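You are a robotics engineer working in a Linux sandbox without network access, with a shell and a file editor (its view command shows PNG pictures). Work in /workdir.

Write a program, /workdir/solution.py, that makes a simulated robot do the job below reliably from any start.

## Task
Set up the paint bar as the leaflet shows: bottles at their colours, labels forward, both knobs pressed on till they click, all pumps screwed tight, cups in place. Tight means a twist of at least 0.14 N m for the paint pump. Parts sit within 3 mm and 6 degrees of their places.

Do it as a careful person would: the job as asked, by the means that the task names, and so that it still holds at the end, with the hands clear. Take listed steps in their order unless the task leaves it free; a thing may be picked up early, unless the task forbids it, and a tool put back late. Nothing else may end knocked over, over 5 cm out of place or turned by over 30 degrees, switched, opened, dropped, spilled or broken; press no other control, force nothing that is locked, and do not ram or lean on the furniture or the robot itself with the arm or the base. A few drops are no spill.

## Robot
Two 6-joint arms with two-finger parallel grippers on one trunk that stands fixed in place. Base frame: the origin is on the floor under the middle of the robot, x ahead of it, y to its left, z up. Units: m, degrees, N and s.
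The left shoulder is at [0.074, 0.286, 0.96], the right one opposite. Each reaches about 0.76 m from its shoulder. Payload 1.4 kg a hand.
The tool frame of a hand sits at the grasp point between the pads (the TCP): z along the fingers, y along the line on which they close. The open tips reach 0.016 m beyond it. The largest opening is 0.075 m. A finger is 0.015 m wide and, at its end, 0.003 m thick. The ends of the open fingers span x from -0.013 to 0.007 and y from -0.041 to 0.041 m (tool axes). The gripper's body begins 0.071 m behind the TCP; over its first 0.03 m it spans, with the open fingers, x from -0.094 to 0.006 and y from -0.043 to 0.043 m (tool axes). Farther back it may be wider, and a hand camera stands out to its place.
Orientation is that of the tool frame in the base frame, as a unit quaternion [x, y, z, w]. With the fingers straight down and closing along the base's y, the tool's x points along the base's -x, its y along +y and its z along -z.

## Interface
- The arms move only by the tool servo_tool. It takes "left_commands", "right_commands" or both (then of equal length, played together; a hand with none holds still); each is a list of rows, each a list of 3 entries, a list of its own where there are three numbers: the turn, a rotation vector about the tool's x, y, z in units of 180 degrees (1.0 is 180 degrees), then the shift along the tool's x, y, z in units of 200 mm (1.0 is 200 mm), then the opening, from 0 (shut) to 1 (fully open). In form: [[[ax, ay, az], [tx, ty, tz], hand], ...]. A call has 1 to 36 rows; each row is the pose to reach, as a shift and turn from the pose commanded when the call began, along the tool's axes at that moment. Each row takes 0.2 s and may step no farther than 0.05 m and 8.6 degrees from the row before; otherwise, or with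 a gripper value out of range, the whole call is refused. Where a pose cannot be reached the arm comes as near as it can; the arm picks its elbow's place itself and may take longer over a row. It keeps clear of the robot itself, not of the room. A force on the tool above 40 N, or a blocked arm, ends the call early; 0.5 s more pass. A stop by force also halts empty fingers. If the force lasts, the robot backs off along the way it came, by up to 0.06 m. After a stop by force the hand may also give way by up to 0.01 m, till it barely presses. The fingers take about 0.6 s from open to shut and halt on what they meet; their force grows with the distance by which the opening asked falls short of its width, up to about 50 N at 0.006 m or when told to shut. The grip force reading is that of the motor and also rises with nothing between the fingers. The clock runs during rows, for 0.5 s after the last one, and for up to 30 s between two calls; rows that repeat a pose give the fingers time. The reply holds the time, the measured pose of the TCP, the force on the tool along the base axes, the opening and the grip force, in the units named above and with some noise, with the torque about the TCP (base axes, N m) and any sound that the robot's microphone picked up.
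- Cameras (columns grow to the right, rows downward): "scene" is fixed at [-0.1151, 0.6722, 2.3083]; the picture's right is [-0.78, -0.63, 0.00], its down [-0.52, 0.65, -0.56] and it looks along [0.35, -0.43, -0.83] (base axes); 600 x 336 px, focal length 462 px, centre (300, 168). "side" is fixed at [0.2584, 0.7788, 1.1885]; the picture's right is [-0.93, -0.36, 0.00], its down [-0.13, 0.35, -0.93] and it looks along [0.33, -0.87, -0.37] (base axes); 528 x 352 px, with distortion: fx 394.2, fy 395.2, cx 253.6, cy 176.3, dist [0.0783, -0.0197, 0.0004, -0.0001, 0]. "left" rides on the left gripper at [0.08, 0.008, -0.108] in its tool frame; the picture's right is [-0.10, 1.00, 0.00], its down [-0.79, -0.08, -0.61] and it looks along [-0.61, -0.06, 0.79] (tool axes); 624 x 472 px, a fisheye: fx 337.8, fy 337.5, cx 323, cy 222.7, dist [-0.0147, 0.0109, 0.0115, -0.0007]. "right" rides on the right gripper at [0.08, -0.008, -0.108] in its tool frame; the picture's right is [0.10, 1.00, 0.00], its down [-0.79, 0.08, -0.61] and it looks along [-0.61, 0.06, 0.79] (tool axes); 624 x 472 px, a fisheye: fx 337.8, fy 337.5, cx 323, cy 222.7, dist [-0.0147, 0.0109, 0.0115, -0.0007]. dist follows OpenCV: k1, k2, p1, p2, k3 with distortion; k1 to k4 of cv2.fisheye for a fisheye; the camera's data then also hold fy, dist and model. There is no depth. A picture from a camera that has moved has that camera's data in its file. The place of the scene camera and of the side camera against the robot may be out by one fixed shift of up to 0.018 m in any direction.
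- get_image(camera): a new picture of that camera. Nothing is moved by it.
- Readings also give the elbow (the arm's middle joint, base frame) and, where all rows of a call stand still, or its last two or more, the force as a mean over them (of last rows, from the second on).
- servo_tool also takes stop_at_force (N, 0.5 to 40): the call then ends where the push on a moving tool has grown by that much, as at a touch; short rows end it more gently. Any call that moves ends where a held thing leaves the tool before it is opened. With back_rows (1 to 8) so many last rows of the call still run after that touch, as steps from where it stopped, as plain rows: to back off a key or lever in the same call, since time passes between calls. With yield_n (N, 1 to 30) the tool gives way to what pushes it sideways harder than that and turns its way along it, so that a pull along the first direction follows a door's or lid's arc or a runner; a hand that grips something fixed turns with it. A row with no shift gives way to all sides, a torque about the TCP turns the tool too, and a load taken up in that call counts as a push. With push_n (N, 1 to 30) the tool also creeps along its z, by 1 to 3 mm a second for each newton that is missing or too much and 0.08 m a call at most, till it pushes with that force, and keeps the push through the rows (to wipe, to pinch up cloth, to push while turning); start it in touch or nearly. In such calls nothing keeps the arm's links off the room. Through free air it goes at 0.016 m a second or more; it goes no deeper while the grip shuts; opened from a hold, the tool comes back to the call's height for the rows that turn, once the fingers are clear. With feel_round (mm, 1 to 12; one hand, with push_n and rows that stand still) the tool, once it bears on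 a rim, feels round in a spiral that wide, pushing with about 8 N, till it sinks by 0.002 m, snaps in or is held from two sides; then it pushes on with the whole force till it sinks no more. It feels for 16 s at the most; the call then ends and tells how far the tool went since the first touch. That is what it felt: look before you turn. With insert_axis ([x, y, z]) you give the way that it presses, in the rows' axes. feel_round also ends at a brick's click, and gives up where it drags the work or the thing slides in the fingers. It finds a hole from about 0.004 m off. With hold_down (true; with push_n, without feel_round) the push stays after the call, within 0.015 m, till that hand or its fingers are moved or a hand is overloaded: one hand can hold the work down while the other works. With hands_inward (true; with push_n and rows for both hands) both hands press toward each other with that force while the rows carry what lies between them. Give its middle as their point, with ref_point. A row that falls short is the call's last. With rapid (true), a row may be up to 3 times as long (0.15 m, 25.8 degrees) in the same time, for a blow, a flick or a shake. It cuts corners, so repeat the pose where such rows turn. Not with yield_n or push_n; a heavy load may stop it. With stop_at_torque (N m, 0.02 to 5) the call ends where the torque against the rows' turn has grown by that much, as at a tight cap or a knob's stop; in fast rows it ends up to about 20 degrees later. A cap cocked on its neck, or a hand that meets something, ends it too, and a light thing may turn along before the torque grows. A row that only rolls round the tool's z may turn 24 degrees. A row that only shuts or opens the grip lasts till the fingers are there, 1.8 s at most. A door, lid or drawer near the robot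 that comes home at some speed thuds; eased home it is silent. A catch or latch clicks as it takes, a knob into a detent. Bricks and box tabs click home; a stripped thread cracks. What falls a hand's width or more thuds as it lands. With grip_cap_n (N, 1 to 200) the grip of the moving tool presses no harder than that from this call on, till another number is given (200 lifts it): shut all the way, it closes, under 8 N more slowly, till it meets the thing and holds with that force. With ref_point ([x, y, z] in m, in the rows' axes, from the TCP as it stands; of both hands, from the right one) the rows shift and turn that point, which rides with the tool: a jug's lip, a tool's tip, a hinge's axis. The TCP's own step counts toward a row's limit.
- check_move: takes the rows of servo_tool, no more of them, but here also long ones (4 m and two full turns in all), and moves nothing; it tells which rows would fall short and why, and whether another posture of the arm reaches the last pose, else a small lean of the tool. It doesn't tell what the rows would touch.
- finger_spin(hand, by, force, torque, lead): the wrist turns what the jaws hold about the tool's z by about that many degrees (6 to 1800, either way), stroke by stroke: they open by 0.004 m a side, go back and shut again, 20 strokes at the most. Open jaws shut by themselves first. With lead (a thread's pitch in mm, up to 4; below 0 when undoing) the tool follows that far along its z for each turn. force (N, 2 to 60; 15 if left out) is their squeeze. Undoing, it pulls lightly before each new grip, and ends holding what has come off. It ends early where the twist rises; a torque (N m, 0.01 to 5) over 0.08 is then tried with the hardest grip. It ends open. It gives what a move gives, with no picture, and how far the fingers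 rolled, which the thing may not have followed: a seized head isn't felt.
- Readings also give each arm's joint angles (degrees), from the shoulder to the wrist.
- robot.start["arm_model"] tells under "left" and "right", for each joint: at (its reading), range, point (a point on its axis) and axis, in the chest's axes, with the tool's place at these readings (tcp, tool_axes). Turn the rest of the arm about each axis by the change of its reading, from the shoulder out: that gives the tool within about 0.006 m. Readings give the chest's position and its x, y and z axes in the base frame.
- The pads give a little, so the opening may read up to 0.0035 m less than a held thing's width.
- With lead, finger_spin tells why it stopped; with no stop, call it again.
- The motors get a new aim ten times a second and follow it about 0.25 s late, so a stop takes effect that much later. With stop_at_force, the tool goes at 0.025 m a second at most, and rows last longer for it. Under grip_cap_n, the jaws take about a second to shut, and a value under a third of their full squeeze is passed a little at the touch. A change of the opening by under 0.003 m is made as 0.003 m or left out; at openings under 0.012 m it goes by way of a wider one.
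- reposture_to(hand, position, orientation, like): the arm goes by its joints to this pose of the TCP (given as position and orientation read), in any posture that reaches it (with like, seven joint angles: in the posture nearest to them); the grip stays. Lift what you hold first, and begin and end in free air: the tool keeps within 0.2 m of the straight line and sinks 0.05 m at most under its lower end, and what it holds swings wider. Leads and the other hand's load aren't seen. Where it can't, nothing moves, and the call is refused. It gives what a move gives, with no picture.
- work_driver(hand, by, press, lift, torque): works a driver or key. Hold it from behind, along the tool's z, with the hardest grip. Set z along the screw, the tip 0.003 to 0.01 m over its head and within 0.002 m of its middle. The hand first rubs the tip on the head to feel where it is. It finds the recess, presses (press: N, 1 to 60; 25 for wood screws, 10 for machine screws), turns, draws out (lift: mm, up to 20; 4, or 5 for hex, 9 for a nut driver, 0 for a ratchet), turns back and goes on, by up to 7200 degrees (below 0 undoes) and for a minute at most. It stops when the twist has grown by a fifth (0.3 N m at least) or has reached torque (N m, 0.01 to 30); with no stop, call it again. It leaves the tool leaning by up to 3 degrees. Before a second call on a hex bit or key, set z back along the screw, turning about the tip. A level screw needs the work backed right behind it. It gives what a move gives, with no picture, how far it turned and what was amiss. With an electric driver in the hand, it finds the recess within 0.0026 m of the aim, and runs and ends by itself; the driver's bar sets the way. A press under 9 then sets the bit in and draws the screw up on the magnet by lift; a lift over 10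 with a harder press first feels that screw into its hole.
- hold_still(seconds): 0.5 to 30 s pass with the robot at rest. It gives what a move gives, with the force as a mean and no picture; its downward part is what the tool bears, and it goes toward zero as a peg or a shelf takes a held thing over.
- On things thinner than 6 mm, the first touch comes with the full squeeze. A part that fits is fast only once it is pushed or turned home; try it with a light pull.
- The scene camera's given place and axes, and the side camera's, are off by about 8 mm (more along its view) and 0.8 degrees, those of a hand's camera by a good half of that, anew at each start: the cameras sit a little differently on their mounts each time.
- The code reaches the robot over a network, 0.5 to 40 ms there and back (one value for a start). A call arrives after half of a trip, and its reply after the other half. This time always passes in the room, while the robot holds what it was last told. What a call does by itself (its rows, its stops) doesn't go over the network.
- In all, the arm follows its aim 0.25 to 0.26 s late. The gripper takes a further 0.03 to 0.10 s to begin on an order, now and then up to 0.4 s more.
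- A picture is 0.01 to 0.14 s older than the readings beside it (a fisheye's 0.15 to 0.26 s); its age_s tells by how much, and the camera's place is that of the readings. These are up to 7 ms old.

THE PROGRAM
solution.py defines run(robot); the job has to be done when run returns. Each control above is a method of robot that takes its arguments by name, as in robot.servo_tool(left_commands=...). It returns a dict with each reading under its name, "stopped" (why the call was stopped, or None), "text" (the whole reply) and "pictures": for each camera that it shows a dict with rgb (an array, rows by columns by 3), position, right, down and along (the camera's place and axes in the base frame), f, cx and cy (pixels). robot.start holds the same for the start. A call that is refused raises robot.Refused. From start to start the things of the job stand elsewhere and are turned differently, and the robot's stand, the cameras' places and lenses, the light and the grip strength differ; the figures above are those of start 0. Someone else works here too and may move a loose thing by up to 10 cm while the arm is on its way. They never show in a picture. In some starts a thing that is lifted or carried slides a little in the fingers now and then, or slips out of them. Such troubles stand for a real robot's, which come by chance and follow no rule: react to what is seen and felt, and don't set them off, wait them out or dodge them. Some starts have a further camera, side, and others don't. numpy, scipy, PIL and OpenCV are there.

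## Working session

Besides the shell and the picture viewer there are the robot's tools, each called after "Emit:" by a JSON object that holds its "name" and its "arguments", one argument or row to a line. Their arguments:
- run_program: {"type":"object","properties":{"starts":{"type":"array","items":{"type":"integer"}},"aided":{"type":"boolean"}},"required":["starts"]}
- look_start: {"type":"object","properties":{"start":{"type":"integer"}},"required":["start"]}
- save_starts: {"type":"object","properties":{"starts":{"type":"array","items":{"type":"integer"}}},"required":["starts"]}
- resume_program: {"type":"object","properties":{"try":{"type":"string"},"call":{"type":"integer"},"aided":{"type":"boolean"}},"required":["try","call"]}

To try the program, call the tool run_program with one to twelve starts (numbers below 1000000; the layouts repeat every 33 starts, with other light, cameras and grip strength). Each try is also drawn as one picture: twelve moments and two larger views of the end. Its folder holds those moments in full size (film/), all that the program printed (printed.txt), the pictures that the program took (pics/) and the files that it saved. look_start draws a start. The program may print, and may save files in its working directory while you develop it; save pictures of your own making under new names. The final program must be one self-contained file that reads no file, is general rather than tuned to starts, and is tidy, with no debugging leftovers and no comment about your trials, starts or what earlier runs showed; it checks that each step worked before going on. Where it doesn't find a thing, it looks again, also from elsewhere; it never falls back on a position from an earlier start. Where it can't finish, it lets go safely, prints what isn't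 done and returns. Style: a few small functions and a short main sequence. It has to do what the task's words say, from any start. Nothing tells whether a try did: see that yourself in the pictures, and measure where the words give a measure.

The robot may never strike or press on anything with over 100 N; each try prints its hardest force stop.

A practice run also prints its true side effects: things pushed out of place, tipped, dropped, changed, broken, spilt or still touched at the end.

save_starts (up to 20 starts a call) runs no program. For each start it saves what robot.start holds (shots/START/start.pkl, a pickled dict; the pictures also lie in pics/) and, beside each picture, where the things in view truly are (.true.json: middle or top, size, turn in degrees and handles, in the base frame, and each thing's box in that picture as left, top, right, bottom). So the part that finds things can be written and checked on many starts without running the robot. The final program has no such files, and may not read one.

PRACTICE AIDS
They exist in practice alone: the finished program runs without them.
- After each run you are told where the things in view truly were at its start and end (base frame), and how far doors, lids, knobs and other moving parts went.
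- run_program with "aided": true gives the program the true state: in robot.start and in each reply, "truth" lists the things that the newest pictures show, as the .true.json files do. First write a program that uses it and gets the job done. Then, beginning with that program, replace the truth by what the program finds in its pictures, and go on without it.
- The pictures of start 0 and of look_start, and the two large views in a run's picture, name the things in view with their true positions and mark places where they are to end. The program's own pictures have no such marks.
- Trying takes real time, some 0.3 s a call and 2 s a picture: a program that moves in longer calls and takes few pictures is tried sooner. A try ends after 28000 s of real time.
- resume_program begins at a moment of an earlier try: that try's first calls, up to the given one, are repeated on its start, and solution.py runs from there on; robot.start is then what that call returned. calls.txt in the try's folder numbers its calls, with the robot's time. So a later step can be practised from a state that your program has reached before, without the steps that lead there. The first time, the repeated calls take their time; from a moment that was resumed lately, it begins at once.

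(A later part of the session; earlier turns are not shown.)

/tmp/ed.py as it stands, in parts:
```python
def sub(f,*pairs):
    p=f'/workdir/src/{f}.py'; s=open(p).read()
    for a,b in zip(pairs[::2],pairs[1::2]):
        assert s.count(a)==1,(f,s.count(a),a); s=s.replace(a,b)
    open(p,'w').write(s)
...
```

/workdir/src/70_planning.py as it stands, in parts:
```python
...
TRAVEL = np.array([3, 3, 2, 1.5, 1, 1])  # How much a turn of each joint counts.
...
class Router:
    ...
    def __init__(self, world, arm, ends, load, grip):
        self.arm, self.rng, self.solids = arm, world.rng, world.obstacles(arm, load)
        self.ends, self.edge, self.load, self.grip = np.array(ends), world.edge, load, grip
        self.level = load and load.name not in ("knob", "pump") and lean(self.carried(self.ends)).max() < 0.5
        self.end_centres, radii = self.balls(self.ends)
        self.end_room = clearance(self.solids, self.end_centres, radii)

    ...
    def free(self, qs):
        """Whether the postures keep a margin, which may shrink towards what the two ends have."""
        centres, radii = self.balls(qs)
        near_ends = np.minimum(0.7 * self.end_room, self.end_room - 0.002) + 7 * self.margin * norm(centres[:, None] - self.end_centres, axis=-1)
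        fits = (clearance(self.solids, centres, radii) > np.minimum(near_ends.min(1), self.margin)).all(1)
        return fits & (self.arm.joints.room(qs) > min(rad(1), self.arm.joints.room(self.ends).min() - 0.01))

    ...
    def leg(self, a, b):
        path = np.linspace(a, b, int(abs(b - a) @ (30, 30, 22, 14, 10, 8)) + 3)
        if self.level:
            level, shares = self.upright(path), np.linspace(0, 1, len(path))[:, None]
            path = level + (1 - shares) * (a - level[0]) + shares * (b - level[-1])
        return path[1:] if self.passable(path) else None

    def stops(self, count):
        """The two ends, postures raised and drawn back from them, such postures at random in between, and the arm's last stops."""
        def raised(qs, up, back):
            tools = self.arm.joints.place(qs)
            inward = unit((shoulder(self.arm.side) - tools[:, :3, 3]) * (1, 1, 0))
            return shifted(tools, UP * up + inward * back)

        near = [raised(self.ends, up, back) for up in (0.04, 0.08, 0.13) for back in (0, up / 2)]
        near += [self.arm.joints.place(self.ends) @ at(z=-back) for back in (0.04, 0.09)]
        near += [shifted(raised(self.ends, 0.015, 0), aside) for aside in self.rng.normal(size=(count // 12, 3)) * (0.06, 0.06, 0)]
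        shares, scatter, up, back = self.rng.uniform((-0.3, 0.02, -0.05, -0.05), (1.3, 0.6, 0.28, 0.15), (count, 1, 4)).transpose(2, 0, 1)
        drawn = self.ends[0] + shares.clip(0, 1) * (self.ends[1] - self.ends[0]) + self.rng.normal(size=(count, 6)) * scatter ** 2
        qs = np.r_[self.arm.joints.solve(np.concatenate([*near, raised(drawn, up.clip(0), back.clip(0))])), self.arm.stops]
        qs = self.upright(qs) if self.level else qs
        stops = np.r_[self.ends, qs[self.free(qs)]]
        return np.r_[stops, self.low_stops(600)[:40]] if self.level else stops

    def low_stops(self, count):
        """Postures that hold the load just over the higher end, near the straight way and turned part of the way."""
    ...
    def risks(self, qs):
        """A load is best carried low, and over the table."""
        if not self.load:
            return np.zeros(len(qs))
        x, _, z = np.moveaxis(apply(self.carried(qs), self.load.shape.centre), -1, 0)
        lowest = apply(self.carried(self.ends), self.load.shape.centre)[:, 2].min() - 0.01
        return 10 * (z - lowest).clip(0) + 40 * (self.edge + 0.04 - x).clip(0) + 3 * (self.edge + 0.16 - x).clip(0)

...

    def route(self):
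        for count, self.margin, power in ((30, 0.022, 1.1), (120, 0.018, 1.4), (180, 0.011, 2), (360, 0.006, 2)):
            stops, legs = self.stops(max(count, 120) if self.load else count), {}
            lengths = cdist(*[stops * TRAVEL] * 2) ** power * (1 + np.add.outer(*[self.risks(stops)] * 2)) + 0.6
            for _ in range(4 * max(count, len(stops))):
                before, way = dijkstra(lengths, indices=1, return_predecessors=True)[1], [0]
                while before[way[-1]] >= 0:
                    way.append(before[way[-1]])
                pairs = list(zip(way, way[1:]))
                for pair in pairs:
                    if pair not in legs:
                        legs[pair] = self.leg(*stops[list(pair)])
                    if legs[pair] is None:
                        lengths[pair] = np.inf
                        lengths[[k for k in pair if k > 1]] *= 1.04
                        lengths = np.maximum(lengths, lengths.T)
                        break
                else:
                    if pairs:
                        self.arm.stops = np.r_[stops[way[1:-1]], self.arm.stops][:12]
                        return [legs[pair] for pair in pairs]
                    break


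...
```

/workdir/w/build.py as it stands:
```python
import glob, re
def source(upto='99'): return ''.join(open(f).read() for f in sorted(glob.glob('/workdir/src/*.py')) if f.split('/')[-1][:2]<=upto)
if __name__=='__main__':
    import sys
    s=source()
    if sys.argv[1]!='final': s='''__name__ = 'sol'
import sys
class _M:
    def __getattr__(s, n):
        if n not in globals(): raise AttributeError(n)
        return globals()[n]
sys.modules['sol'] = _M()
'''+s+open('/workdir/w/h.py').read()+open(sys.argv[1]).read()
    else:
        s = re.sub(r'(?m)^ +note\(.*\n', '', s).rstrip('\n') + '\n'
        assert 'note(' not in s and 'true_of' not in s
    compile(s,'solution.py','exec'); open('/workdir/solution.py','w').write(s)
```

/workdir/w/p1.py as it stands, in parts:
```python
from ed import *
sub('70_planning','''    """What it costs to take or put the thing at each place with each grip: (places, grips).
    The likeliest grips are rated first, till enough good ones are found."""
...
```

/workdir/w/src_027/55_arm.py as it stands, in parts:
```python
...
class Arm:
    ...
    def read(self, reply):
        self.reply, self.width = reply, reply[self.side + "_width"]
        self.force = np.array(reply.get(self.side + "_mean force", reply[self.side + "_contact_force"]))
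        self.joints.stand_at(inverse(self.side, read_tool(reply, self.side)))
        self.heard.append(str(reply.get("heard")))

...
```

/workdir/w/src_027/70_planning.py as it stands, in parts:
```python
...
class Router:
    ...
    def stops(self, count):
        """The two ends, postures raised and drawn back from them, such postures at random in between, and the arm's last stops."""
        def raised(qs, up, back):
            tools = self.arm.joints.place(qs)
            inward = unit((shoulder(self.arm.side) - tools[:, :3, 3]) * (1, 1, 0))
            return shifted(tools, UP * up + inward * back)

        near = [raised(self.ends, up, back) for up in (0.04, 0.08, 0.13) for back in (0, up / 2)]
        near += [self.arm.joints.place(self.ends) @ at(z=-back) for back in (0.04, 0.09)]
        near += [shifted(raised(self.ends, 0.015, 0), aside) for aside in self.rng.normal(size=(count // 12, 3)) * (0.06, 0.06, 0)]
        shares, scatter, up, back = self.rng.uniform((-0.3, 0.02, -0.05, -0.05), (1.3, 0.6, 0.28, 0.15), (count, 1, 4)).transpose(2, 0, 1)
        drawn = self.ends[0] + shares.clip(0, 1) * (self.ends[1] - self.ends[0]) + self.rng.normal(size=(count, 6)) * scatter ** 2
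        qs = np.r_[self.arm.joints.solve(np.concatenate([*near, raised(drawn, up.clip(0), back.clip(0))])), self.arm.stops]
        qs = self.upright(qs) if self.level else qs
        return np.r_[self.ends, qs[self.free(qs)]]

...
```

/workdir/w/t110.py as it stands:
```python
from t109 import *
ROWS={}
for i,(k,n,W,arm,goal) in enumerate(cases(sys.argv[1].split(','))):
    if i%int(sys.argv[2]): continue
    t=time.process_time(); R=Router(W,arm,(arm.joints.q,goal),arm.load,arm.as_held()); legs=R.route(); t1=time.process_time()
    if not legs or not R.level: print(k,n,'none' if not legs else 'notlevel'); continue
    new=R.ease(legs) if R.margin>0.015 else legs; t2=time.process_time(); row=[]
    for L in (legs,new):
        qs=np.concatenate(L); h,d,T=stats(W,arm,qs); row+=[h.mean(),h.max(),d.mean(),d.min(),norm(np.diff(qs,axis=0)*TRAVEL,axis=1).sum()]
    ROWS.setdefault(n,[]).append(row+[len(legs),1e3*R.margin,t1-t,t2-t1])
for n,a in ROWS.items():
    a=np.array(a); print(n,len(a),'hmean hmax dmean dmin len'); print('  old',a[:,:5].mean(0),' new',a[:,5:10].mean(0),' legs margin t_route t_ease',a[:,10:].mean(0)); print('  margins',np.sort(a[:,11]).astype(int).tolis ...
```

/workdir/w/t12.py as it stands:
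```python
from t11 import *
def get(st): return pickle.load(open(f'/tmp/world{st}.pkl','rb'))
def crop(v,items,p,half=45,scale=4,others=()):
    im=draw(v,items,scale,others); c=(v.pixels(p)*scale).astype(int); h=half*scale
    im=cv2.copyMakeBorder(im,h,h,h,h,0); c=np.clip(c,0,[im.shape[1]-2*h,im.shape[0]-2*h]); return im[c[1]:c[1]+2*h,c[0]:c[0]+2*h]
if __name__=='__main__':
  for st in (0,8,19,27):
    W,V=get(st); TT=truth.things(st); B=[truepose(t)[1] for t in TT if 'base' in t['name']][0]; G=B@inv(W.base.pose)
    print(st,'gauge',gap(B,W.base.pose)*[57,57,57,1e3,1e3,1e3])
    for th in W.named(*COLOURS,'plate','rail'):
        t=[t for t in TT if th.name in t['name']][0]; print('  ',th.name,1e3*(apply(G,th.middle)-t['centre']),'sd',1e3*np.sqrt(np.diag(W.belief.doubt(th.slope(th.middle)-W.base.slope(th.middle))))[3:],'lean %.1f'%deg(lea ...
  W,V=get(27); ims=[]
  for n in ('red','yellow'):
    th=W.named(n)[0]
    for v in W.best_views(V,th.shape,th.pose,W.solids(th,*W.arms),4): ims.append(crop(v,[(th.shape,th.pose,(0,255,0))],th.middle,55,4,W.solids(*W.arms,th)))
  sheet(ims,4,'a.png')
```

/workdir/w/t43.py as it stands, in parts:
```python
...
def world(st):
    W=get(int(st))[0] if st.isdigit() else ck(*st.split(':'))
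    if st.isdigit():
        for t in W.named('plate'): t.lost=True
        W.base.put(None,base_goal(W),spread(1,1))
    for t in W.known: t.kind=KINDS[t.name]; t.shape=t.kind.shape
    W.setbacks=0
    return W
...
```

```bash
cd /workdir/w; cat > /tmp/p.py <<'E'
from ed import *
sub('70_planning','''        stops = np.r_[self.ends, qs[self.free(qs)]]
        return np.r_[stops, self.low_stops(600)[:40]] if self.level else stops''','''        return np.r_[self.ends, qs[self.free(qs)]]''',
'''        for count, self.margin, power in ((30, 0.022, 1.1), (120, 0.018, 1.4), (180, 0.011, 2), (360, 0.006, 2)):
            stops, legs = self.stops(max(count, 120) if self.load else count), {}
            lengths = cdist(*[stops * TRAVEL] * 2) ** power * (1 + np.add.outer(*[self.risks(stops)] * 2)) + 0.6
            for _ in range(4 * max(count, len(stops))):
                before, way = dijkstra(lengths, indices=1, return_predecessors=True)[1], [0]
                while before[way[-1]] >= 0:
                    way.append(before[way[-1]])
                pairs = list(zip(way, way[1:]))
                for pair in pairs:
                    if pair not in legs:
                        legs[pair] = self.leg(*stops[list(pair)])
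                    if legs[pair] is None:
                        lengths[pair] = np.inf
                        lengths[[k for k in pair if k > 1]] *= 1.04
                        lengths = np.maximum(lengths, lengths.T)
                        break
                else:
                    if pairs:
                        self.arm.stops = np.r_[stops[way[1:-1]], self.arm.stops][:12]
                        return [legs[pair] for pair in pairs]
                    break
''','''        """The legs of a way, if there is one. The margin is narrowed only as far as need be."""
        if self.level and (legs := self.link(np.r_[self.stops(36), self.low_stops(900)[:70]], 1.4, 250)):
            return legs
        for count, self.margin, power in ((30, 0.022, 1.1), (120, 0.018, 1.4), (180, 0.011, 2), (360, 0.006, 2)):
            stops = self.stops(max(count, 120) if self.load else count)
            if legs := self.link(stops, power, 4 * max(count, len(stops))):
                return legs

''','''    def route(self):
''','''    def link(self, stops, power, tries):
        """The cheapest chain of free legs through the stops. The higher the power, the shorter the legs that are tried first."""
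        lengths, legs = cdist(*[stops * TRAVEL] * 2) ** power * (1 + np.add.outer(*[self.risks(stops)] * 2)) + 0.6, {}
        for _ in range(tries):
            before, way = dijkstra(lengths, indices=1, return_predecessors=True)[1], [0]
            while before[way[-1]] >= 0:
                way.append(before[way[-1]])
            pairs = list(zip(way, way[1:]))
            for pair in pairs:
                if pair not in legs:
                    legs[pair] = self.leg(*stops[list(pair)])
                if legs[pair] is None:
                    lengths[pair] = np.inf
                    lengths[[k for k in pair if k > 1]] *= 1.04
                    lengths = np.maximum(lengths, lengths.T)
                    break
            else:
                self.arm.stops = np.r_[stops[way[1:-1]], self.arm.stops][:12]
                return [legs[pair] for pair in pairs]

    def route(self):
''','''        self.ends, self.edge, self.load, self.grip = np.array(ends), world.edge, load, grip
''','''        self.ends, self.edge, self.load, self.grip, self.margin = np.array(ends), world.edge, load, grip, 0.02
''')
s=open('/workdir/src/70_planning.py').read().replace('return legs\n\n\n\ndef leaves','return legs\n\n\ndef leaves'); open('/workdir/src/70_planning.py','w').write(s)
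E
python /tmp/p.py; grep -n "\.route()" ../src/*.py | cut -c1-150; (timeout 570 python t110.py rail,plate,cup 1 > /tmp/a.txt 2>&1 & timeout 570 python t110.py bottle 1 > /tmp/b.txt 2>&1; wait); cat /tmp/a.txt /tmp/b.txt
```

```text
../src/75_looking.py:18:    if not (legs := router.route()):
../src/80_handling.py:70:    if not Router(world, arm, arm.joints.solve(ends), thing, plan.grip).route():
plate 10 hmean hmax dmean dmin len
  old [148.4 192.  181.8 124.3   3. ]  new [111.7 174.5 189.5 124.5   3.4]  legs margin t_route t_ease [ 3.2 20.   0.2  0.6]
  margins [20, 20, 20, 20, 20, 20, 20, 20] t [0.0, 0.0, 0.0, 0.0, 0.0, 0.0]
  hmax [168, 170, 172, 172, 173, 174, 176, 178, 180, 183] dmin [117, 118, 118, 120, 122, 124, 124, 124, 129, 148]
rail 12 hmean hmax dmean dmin len
  old [101.4 143.7 109.   55.1   6. ]  new [ 83.3 122.8 115.   61.5   5.9]  legs margin t_route t_ease [ 4.5 20.8  2.1  1. ]
  margins [20, 20, 20, 20, 20, 20, 20, 22] t [2.0, 3.0, 3.0, 3.0, 3.0, 4.0]
  hmax [36, 52, 52, 62, 70, 74, 109, 202, 202, 203, 205, 206] dmin [31, 35, 37, 38, 39, 41, 44, 48, 51, 64, 149, 160]
cup 40 hmean hmax dmean dmin len
  old [62.8 88.5 64.7 27.   6.7]  new [51.3 76.  76.2 40.9  6.7]  legs margin t_route t_ease [ 4.9 19.9  1.3  1. ]
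  margins [18, 18, 18, 20, 20, 20, 20, 20] t [2.0, 2.0, 3.0, 5.0, 5.0, 7.0]
  hmax [50, 50, 50, 51, 52, 57, 57, 58, 58, 61, 61, 61, 62, 64, 66, 67, 67, 68, 69, 69, 70, 71, 71, 72, 75, 77, 78, 78, 83, 84, 85, 86, 86, 86, 89, 93, 101, 123, 141, 189] dmin [-50, 2, 27, 28, 31, 31, 32, 32, 34, 34, 36, 37, 38, 39, 39, 39, 41, 42, 42, 42, 43, 43, 43, 44, 44, 45, 45, 45, 47, 49, 50, 51, 51, 55, 59, 62, 62, 66, 66, 72]
bottle 45 hmean hmax dmean dmin len
  old [ 62.   92.7 214.  108.1   4.6]  new [ 51.5  79.3 218.7 113.9   4.4]  legs margin t_route t_ease [ 4.1 19.2  1.4  0.6]
  margins [11, 11, 11, 11, 18, 18, 18, 18] t [4.0, 4.0, 4.0, 4.0, 4.0, 5.0]
  hmax [35, 43, 44, 45, 45, 45, 45, 46, 46, 47, 48, 48, 49, 49, 49, 49, 51, 51, 52, 52, 54, 54, 55, 57, 57, 58, 65, 68, 68, 71, 72, 74, 76, 92, 108, 110, 112, 118, 163, 167, 173, 180, 182, 192, 202] dmin [-15, 34, 35, 40, 51, 53, 56, 56, 60, 84, 88, 90, 112, 117, 118, 118, 118, 118, 118, 118, 118, 119, 119, 120, 121, 122, 122, 122, 124, 124, 124, 124, 124, 125, 125, 129, 129, 129, 159, 166, 167, 167, 208, 212, 259]
```

```bash
cd /workdir/w; (timeout 570 python dry.py 25:66:survey 28:103:survey > /tmp/a.txt 2>&1 & timeout 570 python dry.py 25:78:survey 25:94:survey > /tmp/b.txt 2>&1; wait); cat /tmp/a.txt /tmp/b.txt | cut -c1-900; cd ..; python w/build.py w/e3.py; cp -r src w/src_030
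```

```text
25:66:survey ba:r2.1/t29/w16 wh:l2.8/t60/w22 ye:l1.4/t30/w22 re:l5.1/t75/w22 bl:l1.9/t45/w22 pl:r2.1/t10/w42 kn:r2.6/t36/w18 kn:l0.9/t15/w0 kn:r3.9/t2/w29 kn:r2.6/t40/w18 kn:r0.8/t10/w0 pu:r1.9/t30/w33 (l140) (l150) (l150) (r140) (r140) pu:r2.8/t10/w12 pu:r2.7/t20/w33 (r170) (r200) (r160) (r200) pu:r3.5/t33/w12 pu:r3.6/t14/w33 (r140) (r200) (r160) (r200) pu:r3.9/t49/w18 pu:r2.9/t40/w33 (r220) (r220) (r180) (r200) ra:l3.5/t30/w6 cu:l2.5/t46/w38 cu:l2.2/t46/w38 cu:l2.4/t46/w38 cu:r2.2/t44/w38 | sim 1401 s, 691 calls, cpu 82
28:103:survey ba:l2.7/t29/w16 wh:l1.7/t44/w22 ye:l1.4/t30/w22 re:l2.4/t60/w22 re:l1.4/t30/w22 bl:l1.5/t29/w22 pl:r2.1/t19/w42 kn:l2.7/t47/w18 kn:l0.8/t15/w0 kn:r2.7/t12/w18 kn:r0.9/t15/w0 pu:r4.4/t17/w21 pu:r3.0/t13/w33 (l230) (l220) (l160) (l200) pu:r3.5/t21/w6 pu:r2.4/t10/w33 (l230) (l210) (l160) (l200) pu:r2.9/t38/w12 pu:r3.4/t10/w33 (l140) (r150) (r150) (l130) (l140) pu:r8.2/t54/w6 pu:r3.5/t13/w33 (r180) (r200) (r160) (r200) ra:l4.1/t15/w6 cu:l2.2/t46/w38 cu:l2.3/t46/w38 cu:l2.3/t45/w38 cu:l2.4/t14/w38 | sim 1487 s, 725 calls, cpu 95
25:78:survey ba:r2.5/t29/w16 wh:l3.2/t30/w22 ye:l1.4/t30/w22 re:l2.7/t60/w22 bl:l1.7/t44/w22 pl:r1.7/t19/w42 kn:r1.8/t42/w18 kn:l0.9/t15/w0 kn:r4.0/t36/w18 kn:r5.9/t30/w18 kn:l4.4/t10/w18 kn:r0.8/t15/w0 pu:r3.6/t13/w18 pu:r3.4/t10/w33 (l220) (l220) (l160) (l200) pu:r3.7/t36/w6 pu:r2.6/t10/w33 (l140) (r140) (r140) (l140) (l150) pu:r3.4/t49/w18 pu:r4.0/t27/w33 (r220) (r220) (r160) (r200) pu:r5.4/t30/w21 pu:r2.8/t40/w33 (r130) (r160) (r200) (r160) (r200) ra:l3.7/t45/w32 cu:l2.3/t45/w38 cu:l2.1/t46/w38 cu:l2.2/t44/w38 cu:l2.4/t45/w38 | sim 1493 s, 743 calls, cpu 87
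25:94:survey ra:l2.1/t14/w6 ba:r2.3/t29/w11 wh:l3.6/t75/w22 wh:l1.5/t29/w22 ye:l1.5/t30/w22 re:l1.7/t44/w22 bl:l1.7/t45/w22 pl:r1.7/t20/w42 kn:r6.5/t28/w18 kn:l0.8/t15/w0 kn:r7.5/t28/w18 kn:l4.7/t30/w18 kn:r0.8/t15/w0 pu:r1.9/t30/w33 (l160) (l200) (l160) (l200) pu:r1.9/t40/w33 (l130) (l140) (r150) (r150) (r150) pu:r4.7/t49/w18 pu:r2.9/t21/w33 (r190) (r200) (r160) (r200) pu:r16.0/t43/w10 pu:r2.7/t41/w33 (r130) (r160) (r200) (r160) (r200) ra:l3.6/t29/w6 cu:l2.2/t45/w38 cu:l2.2/t45/w38 cu:l2.3/t45/w38 cu:l2.4/t45/w38 | sim 1459 s, 714 calls, cpu 87
```

Emit:
{"name": "run_program", "arguments": {
  "starts": [110,111,112,113,114,115,116,117,118,119]
}}

```text
start 110: the program ran to its end; ended at 2062 s after 1474 calls; force stops 0; side effects: none; picture: runs/030_start110/film.png
truly, at the start (base frame, m): paint bar base middle [0.48, 0.024, 0.816], turned -92.0 degrees; white paint bottle middle [0.582, 0.366, 0.814], turned -102.0 degrees; portion cup middle [0.4, 0.404, 0.762], turned -130.0 degrees; yellow paint bottle middle [0.485, 0.325, 0.814], turned -94.0 degrees; portion cup middle [0.41, 0.333, 0.762], turned -90.0 degrees; red paint bottle middle [0.657, 0.421, 0.808], turned -103.0 degrees; portion cup middle [0.34, 0.413, 0.762], turned -90.0 degrees; blue paint bottle middle [0.485, 0.413, 0.814], turned -96.0 degrees; portion cup middle [0.34, 0.333, 0.762], turned -90.0 degrees; neck plate middle [0.47, -0.201, 0.758], turned -4.0 degrees; cup rail middle [0.46, 0.237, 0.754], turned 0.0 degrees; paint pump middle [0.34, -0.392, 0.761], turned 105.0 degrees; paint pump middle [0.422, -0.332, 0.761], turned -105.0 degrees; paint pump middle [0.5, -0.365, 0.823], turned -4.0 degrees; paint pump middle [0.572, -0.37, 0.823],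 turned -4.0 degrees; post knob middle [0.318, -0.236, 0.755], turned 81.0 degrees
truly, at the end (base frame, m): paint bar base middle [0.412, 0.018, 0.816], turned -90.0 degrees; white paint bottle middle [0.442, 0.117, 0.816], turned -91.0 degrees; portion cup middle [0.384, -0.079, 0.778], turned 147.0 degrees; yellow paint bottle middle [0.442, 0.051, 0.816], turned -91.0 degrees; portion cup middle [0.384, -0.014, 0.778], turned -145.0 degrees; red paint bottle middle [0.443, -0.015, 0.816], turned -91.0 degrees; portion cup middle [0.383, 0.053, 0.778], turned 175.0 degrees; blue paint bottle middle [0.443, -0.08, 0.816], turned -91.0 degrees; portion cup middle [0.383, 0.117, 0.778], turned -163.0 degrees; neck plate middle [0.443, 0.019, 0.861], turned 90.0 degrees; cup rail middle [0.384, 0.019, 0.766], turned 90.0 degrees; paint pump middle [0.438, -0.079, 0.842], turned -107.0 degrees; paint pump middle [0.444, -0.009, 0.842], turned 166.0 degrees; paint pump middle [0.447, 0.115, 0.842], turned 59.0 degrees; paint pump middle [0.448, 0.051, 0.842], turned 81.0 degrees; post knob middle [0.442, 0.161, 0.881], turned 168.0 degrees
su50 wh110 ye154 re199 bl243 pl291 kn354 kn447 pu620 pu773 pu980 | 1194 right arm has met something pu1266 ra1309 cu1352 cu1391 cu1433 cu1471 en1474 
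undone [] cpu 160

start 111: the program ran to its end; ended at 2254 s after 1605 calls; force stops 0; side effects: none; picture: runs/030_start111/film.png
truly, at the start (base frame, m): paint bar base middle [0.542, -0.033, 0.816], turned -94.0 degrees; white paint bottle middle [0.584, 0.256, 0.814], turned 71.0 degrees; portion cup middle [0.432, 0.358, 0.762], turned -89.0 degrees; yellow paint bottle middle [0.509, 0.272, 0.814], turned -93.0 degrees; portion cup middle [0.434, 0.278, 0.762], turned -89.0 degrees; red paint bottle middle [0.701, 0.309, 0.808], turned -12.0 degrees; portion cup middle [0.362, 0.357, 0.762], turned -89.0 degrees; blue paint bottle middle [0.507, 0.36, 0.814], turned -95.0 degrees; portion cup middle [0.364, 0.277, 0.762], turned -89.0 degrees; neck plate middle [0.511, -0.248, 0.758], turned 0.0 degrees; cup rail middle [0.486, 0.184, 0.754], turned 1.0 degrees; paint pump middle [0.409, -0.454, 0.761], turned 120.0 degrees; paint pump middle [0.542, -0.366, 0.761], turned -74.0 degrees; paint pump middle [0.596, -0.451, 0.761], turned -172.0 degrees; paint pump middle [0.706, -0.346, 0.755], turned -176.0 degrees; post knob middle [0.405, -0.317, 0.761], turned -90.0 degrees
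truly, at the end (base frame, m): paint bar base middle [0.399, -0.033, 0.816], turned -90.0 degrees; white paint bottle middle [0.43, 0.066, 0.816], turned -92.0 degrees; portion cup middle [0.371, -0.131, 0.778], turned -73.0 degrees; yellow paint bottle middle [0.43, 0.0, 0.816], turned -92.0 degrees; portion cup middle [0.371, -0.065, 0.778], turned -125.0 degrees; red paint bottle middle [0.429, -0.066, 0.816], turned -92.0 degrees; portion cup middle [0.37, 0.002, 0.778], turned -179.0 degrees; blue paint bottle middle [0.429, -0.132, 0.816], turned -92.0 degrees; portion cup middle [0.371, 0.068, 0.778], turned -134.0 degrees; neck plate middle [0.43, -0.034, 0.861], turned 90.0 degrees; cup rail middle [0.371, -0.032, 0.766], turned 90.0 degrees; paint pump middle [0.43, 0.005, 0.842], turned 171.0 degrees; paint pump middle [0.43, 0.071, 0.842], turned -178.0 degrees; paint pump middle [0.424, -0.13, 0.842], turned -114.0 degrees; paint pump middle [0.426, -0.062, 0.842], turned -136.0 degrees; post knob middle [0.43, 0.11, 0.881], turned 27.0 degrees
su50 wh131 ye169 re214 bl271 pl314 kn380 kn547 pu734 pu929 | 1126 right arm has met something pu1211 pu1388 ra1433 cu1478 cu1524 cu1564 cu1602 en1605 
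undone [] cpu 174

start 112: the program ran to its end; ended at 2115 s after 1488 calls; force stops 0; side effects: none; picture: runs/030_start112/film.png
truly, at the start (base frame, m): paint bar base middle [0.491, 0.194, 0.816], turned 155.0 degrees; white paint bottle middle [0.625, 0.475, 0.814], turned -85.0 degrees; portion cup middle [0.458, 0.589, 0.762], turned 152.0 degrees; yellow paint bottle middle [0.524, 0.468, 0.814], turned -179.0 degrees; portion cup middle [0.46, 0.483, 0.762], turned -90.0 degrees; red paint bottle middle [0.717, 0.513, 0.808], turned -136.0 degrees; portion cup middle [0.39, 0.563, 0.762], turned -90.0 degrees; blue paint bottle middle [0.535, 0.563, 0.814], turned -96.0 degrees; portion cup middle [0.372, 0.465, 0.762], turned 33.0 degrees; neck plate middle [0.511, -0.048, 0.758], turned 0.0 degrees; cup rail middle [0.51, 0.387, 0.754], turned 0.0 degrees; paint pump middle [0.418, -0.235, 0.761], turned -168.0 degrees; paint pump middle [0.479, -0.21, 0.823], turned 0.0 degrees; paint pump middle [0.533, -0.254, 0.761], turned 123.0 degrees; paint pump middle [0.662, -0.176, 0.761], turned -78.0 degrees; post knob middle [0.397, -0.147, 0.755], turned -88.0 degrees
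truly, at the end (base frame, m): paint bar base middle [0.402, 0.168, 0.816], turned -94.0 degrees; white paint bottle middle [0.44, 0.264, 0.816], turned -96.0 degrees; portion cup middle [0.384, 0.268, 0.778], turned 130.0 degrees; yellow paint bottle middle [0.435, 0.199, 0.816], turned -96.0 degrees; portion cup middle [0.372, 0.137, 0.778], turned -120.0 degrees; red paint bottle middle [0.43, 0.133, 0.816], turned -96.0 degrees; portion cup middle [0.367, 0.07, 0.778], turned -179.0 degrees; blue paint bottle middle [0.425, 0.067, 0.816], turned -96.0 degrees; portion cup middle [0.378, 0.201, 0.778], turned -88.0 degrees; neck plate middle [0.432, 0.165, 0.861], turned -94.0 degrees; cup rail middle [0.375, 0.169, 0.766], turned -94.0 degrees; paint pump middle [0.432, 0.203, 0.842], turned -141.0 degrees; paint pump middle [0.445, 0.265, 0.842], turned 97.0 degrees; paint pump middle [0.43, 0.138, 0.842], turned -177.0 degrees; paint pump middle [0.429, 0.071, 0.842], turned 138.0 degrees; post knob middle [0.443, 0.308, 0.881], turned -143.0 degrees
su50 wh139 ye190 re241 bl287 pl332 | 342 knob is not where it was kn475 kn537 pu682 pu870 pu1045 pu1247 ra1289 cu1333 cu1375 cu1426 cu1484 en1488 
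undone [] cpu 172

start 113: the program ran to its end; ended at 2291 s after 1624 calls; force stops 0; side effects: none; picture: runs/030_start113/film.png
truly, at the start (base frame, m): paint bar base middle [0.455, -0.044, 0.816], turned 40.0 degrees; white paint bottle middle [0.561, 0.268, 0.814], turned -86.0 degrees; portion cup middle [0.398, 0.36, 0.762], turned -91.0 degrees; yellow paint bottle middle [0.471, 0.27, 0.814], turned -95.0 degrees; portion cup middle [0.396, 0.28, 0.762], turned -91.0 degrees; red paint bottle middle [0.667, 0.358, 0.808], turned -96.0 degrees; portion cup middle [0.327, 0.388, 0.762], turned 73.0 degrees; blue paint bottle middle [0.473, 0.358, 0.814], turned -97.0 degrees; portion cup middle [0.313, 0.253, 0.762], turned 37.0 degrees; neck plate middle [0.472, -0.253, 0.758], turned -1.0 degrees; cup rail middle [0.444, 0.183, 0.754], turned -1.0 degrees; paint pump middle [0.329, -0.369, 0.758], turned -161.0 degrees; paint pump middle [0.385, -0.488, 0.749], turned -94.0 degrees; paint pump middle [0.512, -0.436, 0.761], turned -86.0 degrees; paint pump middle [0.617, -0.379, 0.767], turned 42.0 degrees; post knob middle [0.371, -0.306, 0.755], turned -125.0 degrees
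truly, at the end (base frame, m): paint bar base middle [0.4, -0.036, 0.816], turned -91.0 degrees; white paint bottle middle [0.432, 0.062, 0.816], turned -92.0 degrees; portion cup middle [0.371, -0.134, 0.778], turned -176.0 degrees; yellow paint bottle middle [0.431, -0.004, 0.816], turned -93.0 degrees; portion cup middle [0.372, -0.067, 0.778], turned -144.0 degrees; red paint bottle middle [0.43, -0.07, 0.816], turned -93.0 degrees; portion cup middle [0.373, -0.003, 0.778], turned -46.0 degrees; blue paint bottle middle [0.429, -0.136, 0.816], turned -92.0 degrees; portion cup middle [0.373, 0.064, 0.778], turned -73.0 degrees; neck plate middle [0.43, -0.037, 0.861], turned 89.0 degrees; cup rail middle [0.372, -0.035, 0.766], turned 89.0 degrees; paint pump middle [0.432, 0.067, 0.842], turned -177.0 degrees; paint pump middle [0.435, 0.0, 0.842], turned 131.0 degrees; paint pump middle [0.426, -0.066, 0.842], turned -130.0 degrees; paint pump middle [0.431, -0.131, 0.842], turned 166.0 degrees; post knob middle [0.429, -0.18, 0.881], turned -169.0 degrees
su50 wh116 ye158 re206 bl251 pl293 kn383 kn470 | 620 left arm has met something | 722 right arm was stopped in row 10 (right h | 790 left arm was stopped in row 7 (left hand pu872 pu1048 pu1219 pu1412 ra1454 cu1500 cu1541 cu1581 cu1621 en1624 
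undone [] cpu 167

start 114: the program ran to its end; ended at 2033 s after 1441 calls; force stops 0; side effects: none; picture: runs/030_start114/film.png
truly, at the start (base frame, m): paint bar base middle [0.51, -0.08, 0.816], turned -90.0 degrees; white paint bottle middle [0.575, 0.225, 0.814], turned -85.0 degrees; portion cup middle [0.41, 0.313, 0.762], turned -90.0 degrees; yellow paint bottle middle [0.473, 0.205, 0.814], turned 67.0 degrees; portion cup middle [0.41, 0.233, 0.762], turned -90.0 degrees; red paint bottle middle [0.575, 0.313, 0.814], turned -87.0 degrees; portion cup middle [0.34, 0.313, 0.762], turned -90.0 degrees; blue paint bottle middle [0.485, 0.313, 0.814], turned -96.0 degrees; portion cup middle [0.344, 0.2, 0.762], turned -175.0 degrees; neck plate middle [0.443, -0.296, 0.758], turned 2.0 degrees; cup rail middle [0.46, 0.137, 0.754], turned 0.0 degrees; paint pump middle [0.313, -0.406, 0.761], turned 52.0 degrees; paint pump middle [0.417, -0.459, 0.823], turned 2.0 degrees; paint pump middle [0.501, -0.467, 0.761], turned 68.0 degrees; paint pump middle [0.636, -0.418, 0.758], turned 11.0 degrees; post knob middle [0.39, -0.376, 0.755], turned 136.0 degrees
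truly, at the end (base frame, m): paint bar base middle [0.401, -0.082, 0.816], turned -90.0 degrees; white paint bottle middle [0.431, 0.017, 0.816], turned -91.0 degrees; portion cup middle [0.374, -0.115, 0.778], turned -49.0 degrees; yellow paint bottle middle [0.432, -0.049, 0.816], turned -91.0 degrees; portion cup middle [0.374, -0.18, 0.778], turned -154.0 degrees; red paint bottle middle [0.432, -0.115, 0.816], turned -91.0 degrees; portion cup middle [0.373, -0.049, 0.778], turned -169.0 degrees; blue paint bottle middle [0.432, -0.181, 0.816], turned -91.0 degrees; portion cup middle [0.372, 0.017, 0.778], turned 145.0 degrees; neck plate middle [0.432, -0.082, 0.861], turned 90.0 degrees; cup rail middle [0.373, -0.081, 0.766], turned 90.0 degrees; paint pump middle [0.434, -0.044, 0.842], turned 157.0 degrees; paint pump middle [0.436, 0.017, 0.842], turned 88.0 degrees; paint pump middle [0.429, -0.11, 0.842], turned -149.0 degrees; paint pump middle [0.427, -0.182, 0.842], turned -77.0 degrees; post knob middle [0.432, -0.225, 0.881], turned -67.0 degrees
su50 wh113 ye173 re215 bl260 pl302 kn373 kn465 pu655 pu853 pu1025 pu1230 ra1273 cu1315 cu1356 cu1394 cu1438 en1441 
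undone [] cpu 161

start 115: the program ran to its end; ended at 3959 s after 2165 calls; force stops 0; side effects: pb pump3 on the floor; picture: runs/030_start115/film.png
truly, at the start (base frame, m): paint bar base middle [0.436, -0.119, 0.816], turned 170.0 degrees; white paint bottle middle [0.582, 0.192, 0.814], turned -84.0 degrees; portion cup middle [0.416, 0.278, 0.762], turned -89.0 degrees; yellow paint bottle middle [0.492, 0.191, 0.814], turned -93.0 degrees; portion cup middle [0.408, 0.171, 0.762], turned 39.0 degrees; red paint bottle middle [0.581, 0.28, 0.814], turned -86.0 degrees; portion cup middle [0.34, 0.292, 0.762], turned 24.0 degrees; blue paint bottle middle [0.491, 0.279, 0.814], turned -95.0 degrees; portion cup middle [0.303, 0.195, 0.76], turned 141.0 degrees; neck plate middle [0.468, -0.306, 0.758], turned -7.0 degrees; cup rail middle [0.469, 0.102, 0.754], turned 1.0 degrees; paint pump middle [0.345, -0.455, 0.823], turned -7.0 degrees; paint pump middle [0.409, -0.488, 0.758], turned -50.0 degrees; paint pump middle [0.495, -0.433, 0.761], turned -32.0 degrees; paint pump middle [0.641, -0.428, 0.758], turned 15.0 degrees; post knob middle [0.328, -0.368, 0.755], turned 98.0 degrees
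truly, at the end (base frame, m): paint bar base middle [0.416, -0.102, 0.818], turned -91.0 degrees; white paint bottle middle [0.449, -0.004, 0.817], turned -92.0 degrees; portion cup middle [0.416, 0.278, 0.762], turned -89.0 degrees; yellow paint bottle middle [0.448, -0.07, 0.817], turned -92.0 degrees; portion cup middle [0.408, 0.171, 0.762], turned 39.0 degrees; red paint bottle middle [0.447, -0.136, 0.817], turned -92.0 degrees; portion cup middle [0.34, 0.292, 0.762], turned 24.0 degrees; blue paint bottle middle [0.446, -0.202, 0.817], turned -92.0 degrees; portion cup middle [0.303, 0.195, 0.76], turned 141.0 degrees; neck plate middle [0.45, -0.104, 0.863], turned 89.0 degrees; cup rail middle [0.469, 0.102, 0.754], turned 1.0 degrees; paint pump middle [0.456, -0.003, 0.843], turned 98.0 degrees; paint pump middle [0.453, -0.067, 0.843], turned 129.0 degrees; paint pump middle [0.451, -0.132, 0.843], turned 141.0 degrees; paint pump middle [-0.575, -0.502, 0.015], turned 94.0 degrees; post knob middle [0.453, 0.04, 0.882], turned -147.0 degrees
su64 | 68 base is not where it was wh184 ye226 re277 bl331 pl385 kn477 kn557 | 719 fingers do not get round the pump pu833 pu1049 | 1258 right arm was stopped in row 2 (right ha pu1334 | 1353 right arm was stopped in row 1 (right ha missing [('pump', 1)] | 1463 ump is to be seen missing [('pump', 1)] | 1563 ump is to be seen missing [('pump', 1)] | 1667 ump is to be seen missing [('pump', 1)] | 1768 ump is to be seen missing [('pump', 1)] | 1866 ump is to be seen missing [('pump', 1)] | 1964 ump is to be seen missing [('pump', 1)] | 2064 ump is to be seen missing [('pump', 1)] | 2165 ump is to be seen en2165 
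undone ['pump', 'rail', 'cup', 'cup', 'cup', 'cup'] cpu 881

start 116: the program ran to its end; ended at 2160 s after 1552 calls; force stops 0; side effects: none; picture: runs/030_start116/film.png
truly, at the start (base frame, m): paint bar base middle [0.528, -0.029, 0.816], turned -97.0 degrees; white paint bottle middle [0.625, 0.275, 0.814], turned -85.0 degrees; portion cup middle [0.46, 0.363, 0.762], turned -90.0 degrees; yellow paint bottle middle [0.535, 0.275, 0.814], turned -94.0 degrees; portion cup middle [0.46, 0.283, 0.762], turned -90.0 degrees; red paint bottle middle [0.713, 0.315, 0.808], turned -65.0 degrees; portion cup middle [0.396, 0.34, 0.762], turned -151.0 degrees; blue paint bottle middle [0.526, 0.388, 0.814], turned 12.0 degrees; portion cup middle [0.39, 0.283, 0.762], turned -90.0 degrees; neck plate middle [0.511, -0.248, 0.758], turned 0.0 degrees; cup rail middle [0.51, 0.187, 0.754], turned 0.0 degrees; paint pump middle [0.379, -0.385, 0.758], turned -151.0 degrees; paint pump middle [0.479, -0.41, 0.823], turned 0.0 degrees; paint pump middle [0.551, -0.41, 0.823], turned 0.0 degrees; paint pump middle [0.678, -0.428, 0.759], turned 83.0 degrees; post knob middle [0.405, -0.317, 0.761], turned -90.0 degrees
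truly, at the end (base frame, m): paint bar base middle [0.407, -0.031, 0.816], turned -90.0 degrees; white paint bottle middle [0.438, 0.069, 0.816], turned -91.0 degrees; portion cup middle [0.379, -0.128, 0.778], turned -67.0 degrees; yellow paint bottle middle [0.438, 0.002, 0.816], turned -92.0 degrees; portion cup middle [0.379, -0.062, 0.778], turned -146.0 degrees; red paint bottle middle [0.438, -0.064, 0.816], turned -92.0 degrees; portion cup middle [0.38, 0.069, 0.778], turned 156.0 degrees; blue paint bottle middle [0.437, -0.13, 0.816], turned -91.0 degrees; portion cup middle [0.379, 0.003, 0.778], turned -159.0 degrees; neck plate middle [0.438, -0.03, 0.861], turned 90.0 degrees; cup rail middle [0.379, -0.03, 0.766], turned -90.0 degrees; paint pump middle [0.436, -0.059, 0.842], turned -168.0 degrees; paint pump middle [0.443, 0.068, 0.842], turned 85.0 degrees; paint pump middle [0.443, 0.001, 0.842], turned 80.0 degrees; paint pump middle [0.439, -0.125, 0.842], turned 167.0 degrees; post knob middle [0.439, 0.112, 0.881], turned 15.0 degrees
su66 wh129 ye171 re220 bl261 pl320 kn381 kn438 pu588 | 770 left arm was stopped in row 9 (left hand pu848 pu1020 | 1206 right arm has met something | 1269 right arm has met something pu1347 ra1393 cu1434 cu1474 cu1512 cu1549 en1552 
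undone [] cpu 149

start 117: the program ran to its end; ended at 2558 s after 1821 calls; force stops 0; side effects: none; picture: runs/030_start117/film.png
truly, at the start (base frame, m): paint bar base middle [0.444, -0.053, 0.816], turned -160.0 degrees; white paint bottle middle [0.576, 0.295, 0.814], turned 176.0 degrees; portion cup middle [0.42, 0.35, 0.762], turned 80.0 degrees; yellow paint bottle middle [0.485, 0.275, 0.814], turned -94.0 degrees; portion cup middle [0.41, 0.283, 0.762], turned -90.0 degrees; red paint bottle middle [0.575, 0.363, 0.814], turned -87.0 degrees; portion cup middle [0.34, 0.363, 0.762], turned -90.0 degrees; blue paint bottle middle [0.485, 0.363, 0.814], turned -96.0 degrees; portion cup middle [0.312, 0.262, 0.762], turned 22.0 degrees; neck plate middle [0.459, -0.247, 0.758], turned 3.0 degrees; cup rail middle [0.46, 0.187, 0.754], turned 0.0 degrees; paint pump middle [0.32, -0.389, 0.751], turned -77.0 degrees; paint pump middle [0.434, -0.411, 0.823], turned 3.0 degrees; paint pump middle [0.52, -0.443, 0.761], turned -152.0 degrees; paint pump middle [0.577, -0.33, 0.762], turned -142.0 degrees; post knob middle [0.311, -0.332, 0.755], turned -19.0 degrees
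truly, at the end (base frame, m): paint bar base middle [0.414, -0.027, 0.816], turned -90.0 degrees; white paint bottle middle [0.444, 0.072, 0.816], turned -91.0 degrees; portion cup middle [0.387, -0.125, 0.778], turned -9.0 degrees; yellow paint bottle middle [0.444, 0.006, 0.816], turned -91.0 degrees; portion cup middle [0.386, -0.059, 0.778], turned -124.0 degrees; red paint bottle middle [0.445, -0.06, 0.816], turned -91.0 degrees; portion cup middle [0.385, 0.007, 0.778], turned 157.0 degrees; blue paint bottle middle [0.445, -0.126, 0.816], turned -91.0 degrees; portion cup middle [0.386, 0.071, 0.778], turned -39.0 degrees; neck plate middle [0.444, -0.026, 0.861], turned 90.0 degrees; cup rail middle [0.386, -0.027, 0.766], turned -90.0 degrees; paint pump middle [0.45, -0.126, 0.842], turned 91.0 degrees; paint pump middle [0.449, 0.073, 0.842], turned 100.0 degrees; paint pump middle [0.445, -0.055, 0.842], turned -177.0 degrees; paint pump middle [0.446, 0.011, 0.842], turned 164.0 degrees; post knob middle [0.445, -0.17, 0.881], turned -112.0 degrees
su50 | 112 white is the wrong way round wh203 ye242 re284 bl336 pl387 | 471 knob does not sit in its seat kn540 kn641 pu793 | 808 right arm has met something pu1079 pu1304 | 1355 pump is not where it was pu1593 ra1659 cu1700 cu1740 cu1779 cu1818 en1821 
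undone [] cpu 210

start 118: the program ran to its end; ended at 2399 s after 1729 calls; force stops 0; side effects: none; picture: runs/030_start118/film.png
truly, at the start (base frame, m): paint bar base middle [0.502, -0.093, 0.816], turned 18.0 degrees; white paint bottle middle [0.625, 0.225, 0.814], turned -85.0 degrees; portion cup middle [0.448, 0.296, 0.762], turned 176.0 degrees; yellow paint bottle middle [0.535, 0.225, 0.814], turned -94.0 degrees; portion cup middle [0.46, 0.233, 0.762], turned -90.0 degrees; red paint bottle middle [0.625, 0.313, 0.814], turned -87.0 degrees; portion cup middle [0.39, 0.313, 0.762], turned -90.0 degrees; blue paint bottle middle [0.535, 0.313, 0.814], turned -96.0 degrees; portion cup middle [0.367, 0.228, 0.762], turned -169.0 degrees; neck plate middle [0.502, -0.32, 0.758], turned -2.0 degrees; cup rail middle [0.477, 0.117, 0.754], turned 21.0 degrees; paint pump middle [0.354, -0.551, 0.755], turned -104.0 degrees; paint pump middle [0.458, -0.419, 0.761], turned 70.0 degrees; paint pump middle [0.544, -0.443, 0.761], turned 2.0 degrees; paint pump middle [0.653, -0.445, 0.77], turned -92.0 degrees; post knob middle [0.394, -0.385, 0.761], turned -92.0 degrees
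truly, at the end (base frame, m): paint bar base middle [0.394, -0.093, 0.816], turned -90.0 degrees; white paint bottle middle [0.426, 0.006, 0.816], turned -90.0 degrees; portion cup middle [0.366, -0.124, 0.778], turned 86.0 degrees; yellow paint bottle middle [0.425, -0.06, 0.816], turned -91.0 degrees; portion cup middle [0.365, -0.191, 0.778], turned -125.0 degrees; red paint bottle middle [0.425, -0.126, 0.816], turned -92.0 degrees; portion cup middle [0.367, -0.058, 0.778], turned -169.0 degrees; blue paint bottle middle [0.425, -0.192, 0.816], turned -92.0 degrees; portion cup middle [0.366, 0.007, 0.778], turned 166.0 degrees; neck plate middle [0.426, -0.092, 0.861], turned 90.0 degrees; cup rail middle [0.367, -0.092, 0.766], turned -90.0 degrees; paint pump middle [0.428, 0.001, 0.842], turned 26.0 degrees; paint pump middle [0.428, -0.055, 0.842], turned 154.0 degrees; paint pump middle [0.427, -0.121, 0.842], turned 156.0 degrees; paint pump middle [0.42, -0.189, 0.842], turned -115.0 degrees; post knob middle [0.426, 0.05, 0.881], turned 9.0 degrees
su50 wh140 ye189 re241 bl298 pl340 kn403 kn532 pu770 pu997 pu1193 | 1432 fingers missed the pump pu1506 ra1551 cu1593 cu1641 cu1686 cu1726 en1729 
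undone [] cpu 203

start 119: the program ran to its end; ended at 2154 s after 1537 calls; force stops 0; side effects: none; picture: runs/030_start119/film.png
truly, at the start (base frame, m): paint bar base middle [0.54, -0.034, 0.816], turned -93.0 degrees; white paint bottle middle [0.64, 0.267, 0.814], turned 0.0 degrees; portion cup middle [0.46, 0.363, 0.762], turned -90.0 degrees; yellow paint bottle middle [0.535, 0.275, 0.814], turned -94.0 degrees; portion cup middle [0.46, 0.283, 0.762], turned -90.0 degrees; red paint bottle middle [0.625, 0.363, 0.814], turned -87.0 degrees; portion cup middle [0.39, 0.363, 0.762], turned -90.0 degrees; blue paint bottle middle [0.518, 0.351, 0.814], turned 0.0 degrees; portion cup middle [0.39, 0.283, 0.762], turned -90.0 degrees; neck plate middle [0.511, -0.248, 0.758], turned 0.0 degrees; cup rail middle [0.51, 0.187, 0.754], turned 0.0 degrees; paint pump middle [0.407, -0.41, 0.823], turned 0.0 degrees; paint pump middle [0.479, -0.41, 0.823], turned 0.0 degrees; paint pump middle [0.532, -0.447, 0.761], turned 145.0 degrees; paint pump middle [0.7, -0.389, 0.756], turned 14.0 degrees; post knob middle [0.357, -0.356, 0.755], turned -56.0 degrees
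truly, at the end (base frame, m): paint bar base middle [0.398, -0.03, 0.816], turned -89.0 degrees; white paint bottle middle [0.428, 0.069, 0.816], turned -91.0 degrees; portion cup middle [0.373, -0.13, 0.778], turned -66.0 degrees; yellow paint bottle middle [0.429, 0.003, 0.816], turned -91.0 degrees; portion cup middle [0.372, -0.063, 0.778], turned -131.0 degrees; red paint bottle middle [0.43, -0.063, 0.816], turned -91.0 degrees; portion cup middle [0.37, 0.002, 0.778], turned -151.0 degrees; blue paint bottle middle [0.431, -0.129, 0.816], turned -91.0 degrees; portion cup middle [0.37, 0.069, 0.778], turned -142.0 degrees; neck plate middle [0.429, -0.031, 0.861], turned 91.0 degrees; cup rail middle [0.371, -0.03, 0.766], turned -89.0 degrees; paint pump middle [0.433, 0.07, 0.842], turned 107.0 degrees; paint pump middle [0.434, 0.002, 0.842], turned 85.0 degrees; paint pump middle [0.431, -0.058, 0.842], turned 172.0 degrees; paint pump middle [0.43, -0.134, 0.842], turned -6.0 degrees; post knob middle [0.431, -0.173, 0.881], turned -99.0 degrees
su50 wh122 ye163 re205 | 226 base is not where it was bl286 pl332 kn392 kn448 pu636 pu798 | 973 right arm has met something pu1041 | 1250 right arm was stopped in row 10 (right h pu1327 ra1370 cu1416 cu1454 cu1495 cu1534 en1537 
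undone [] cpu 159
```

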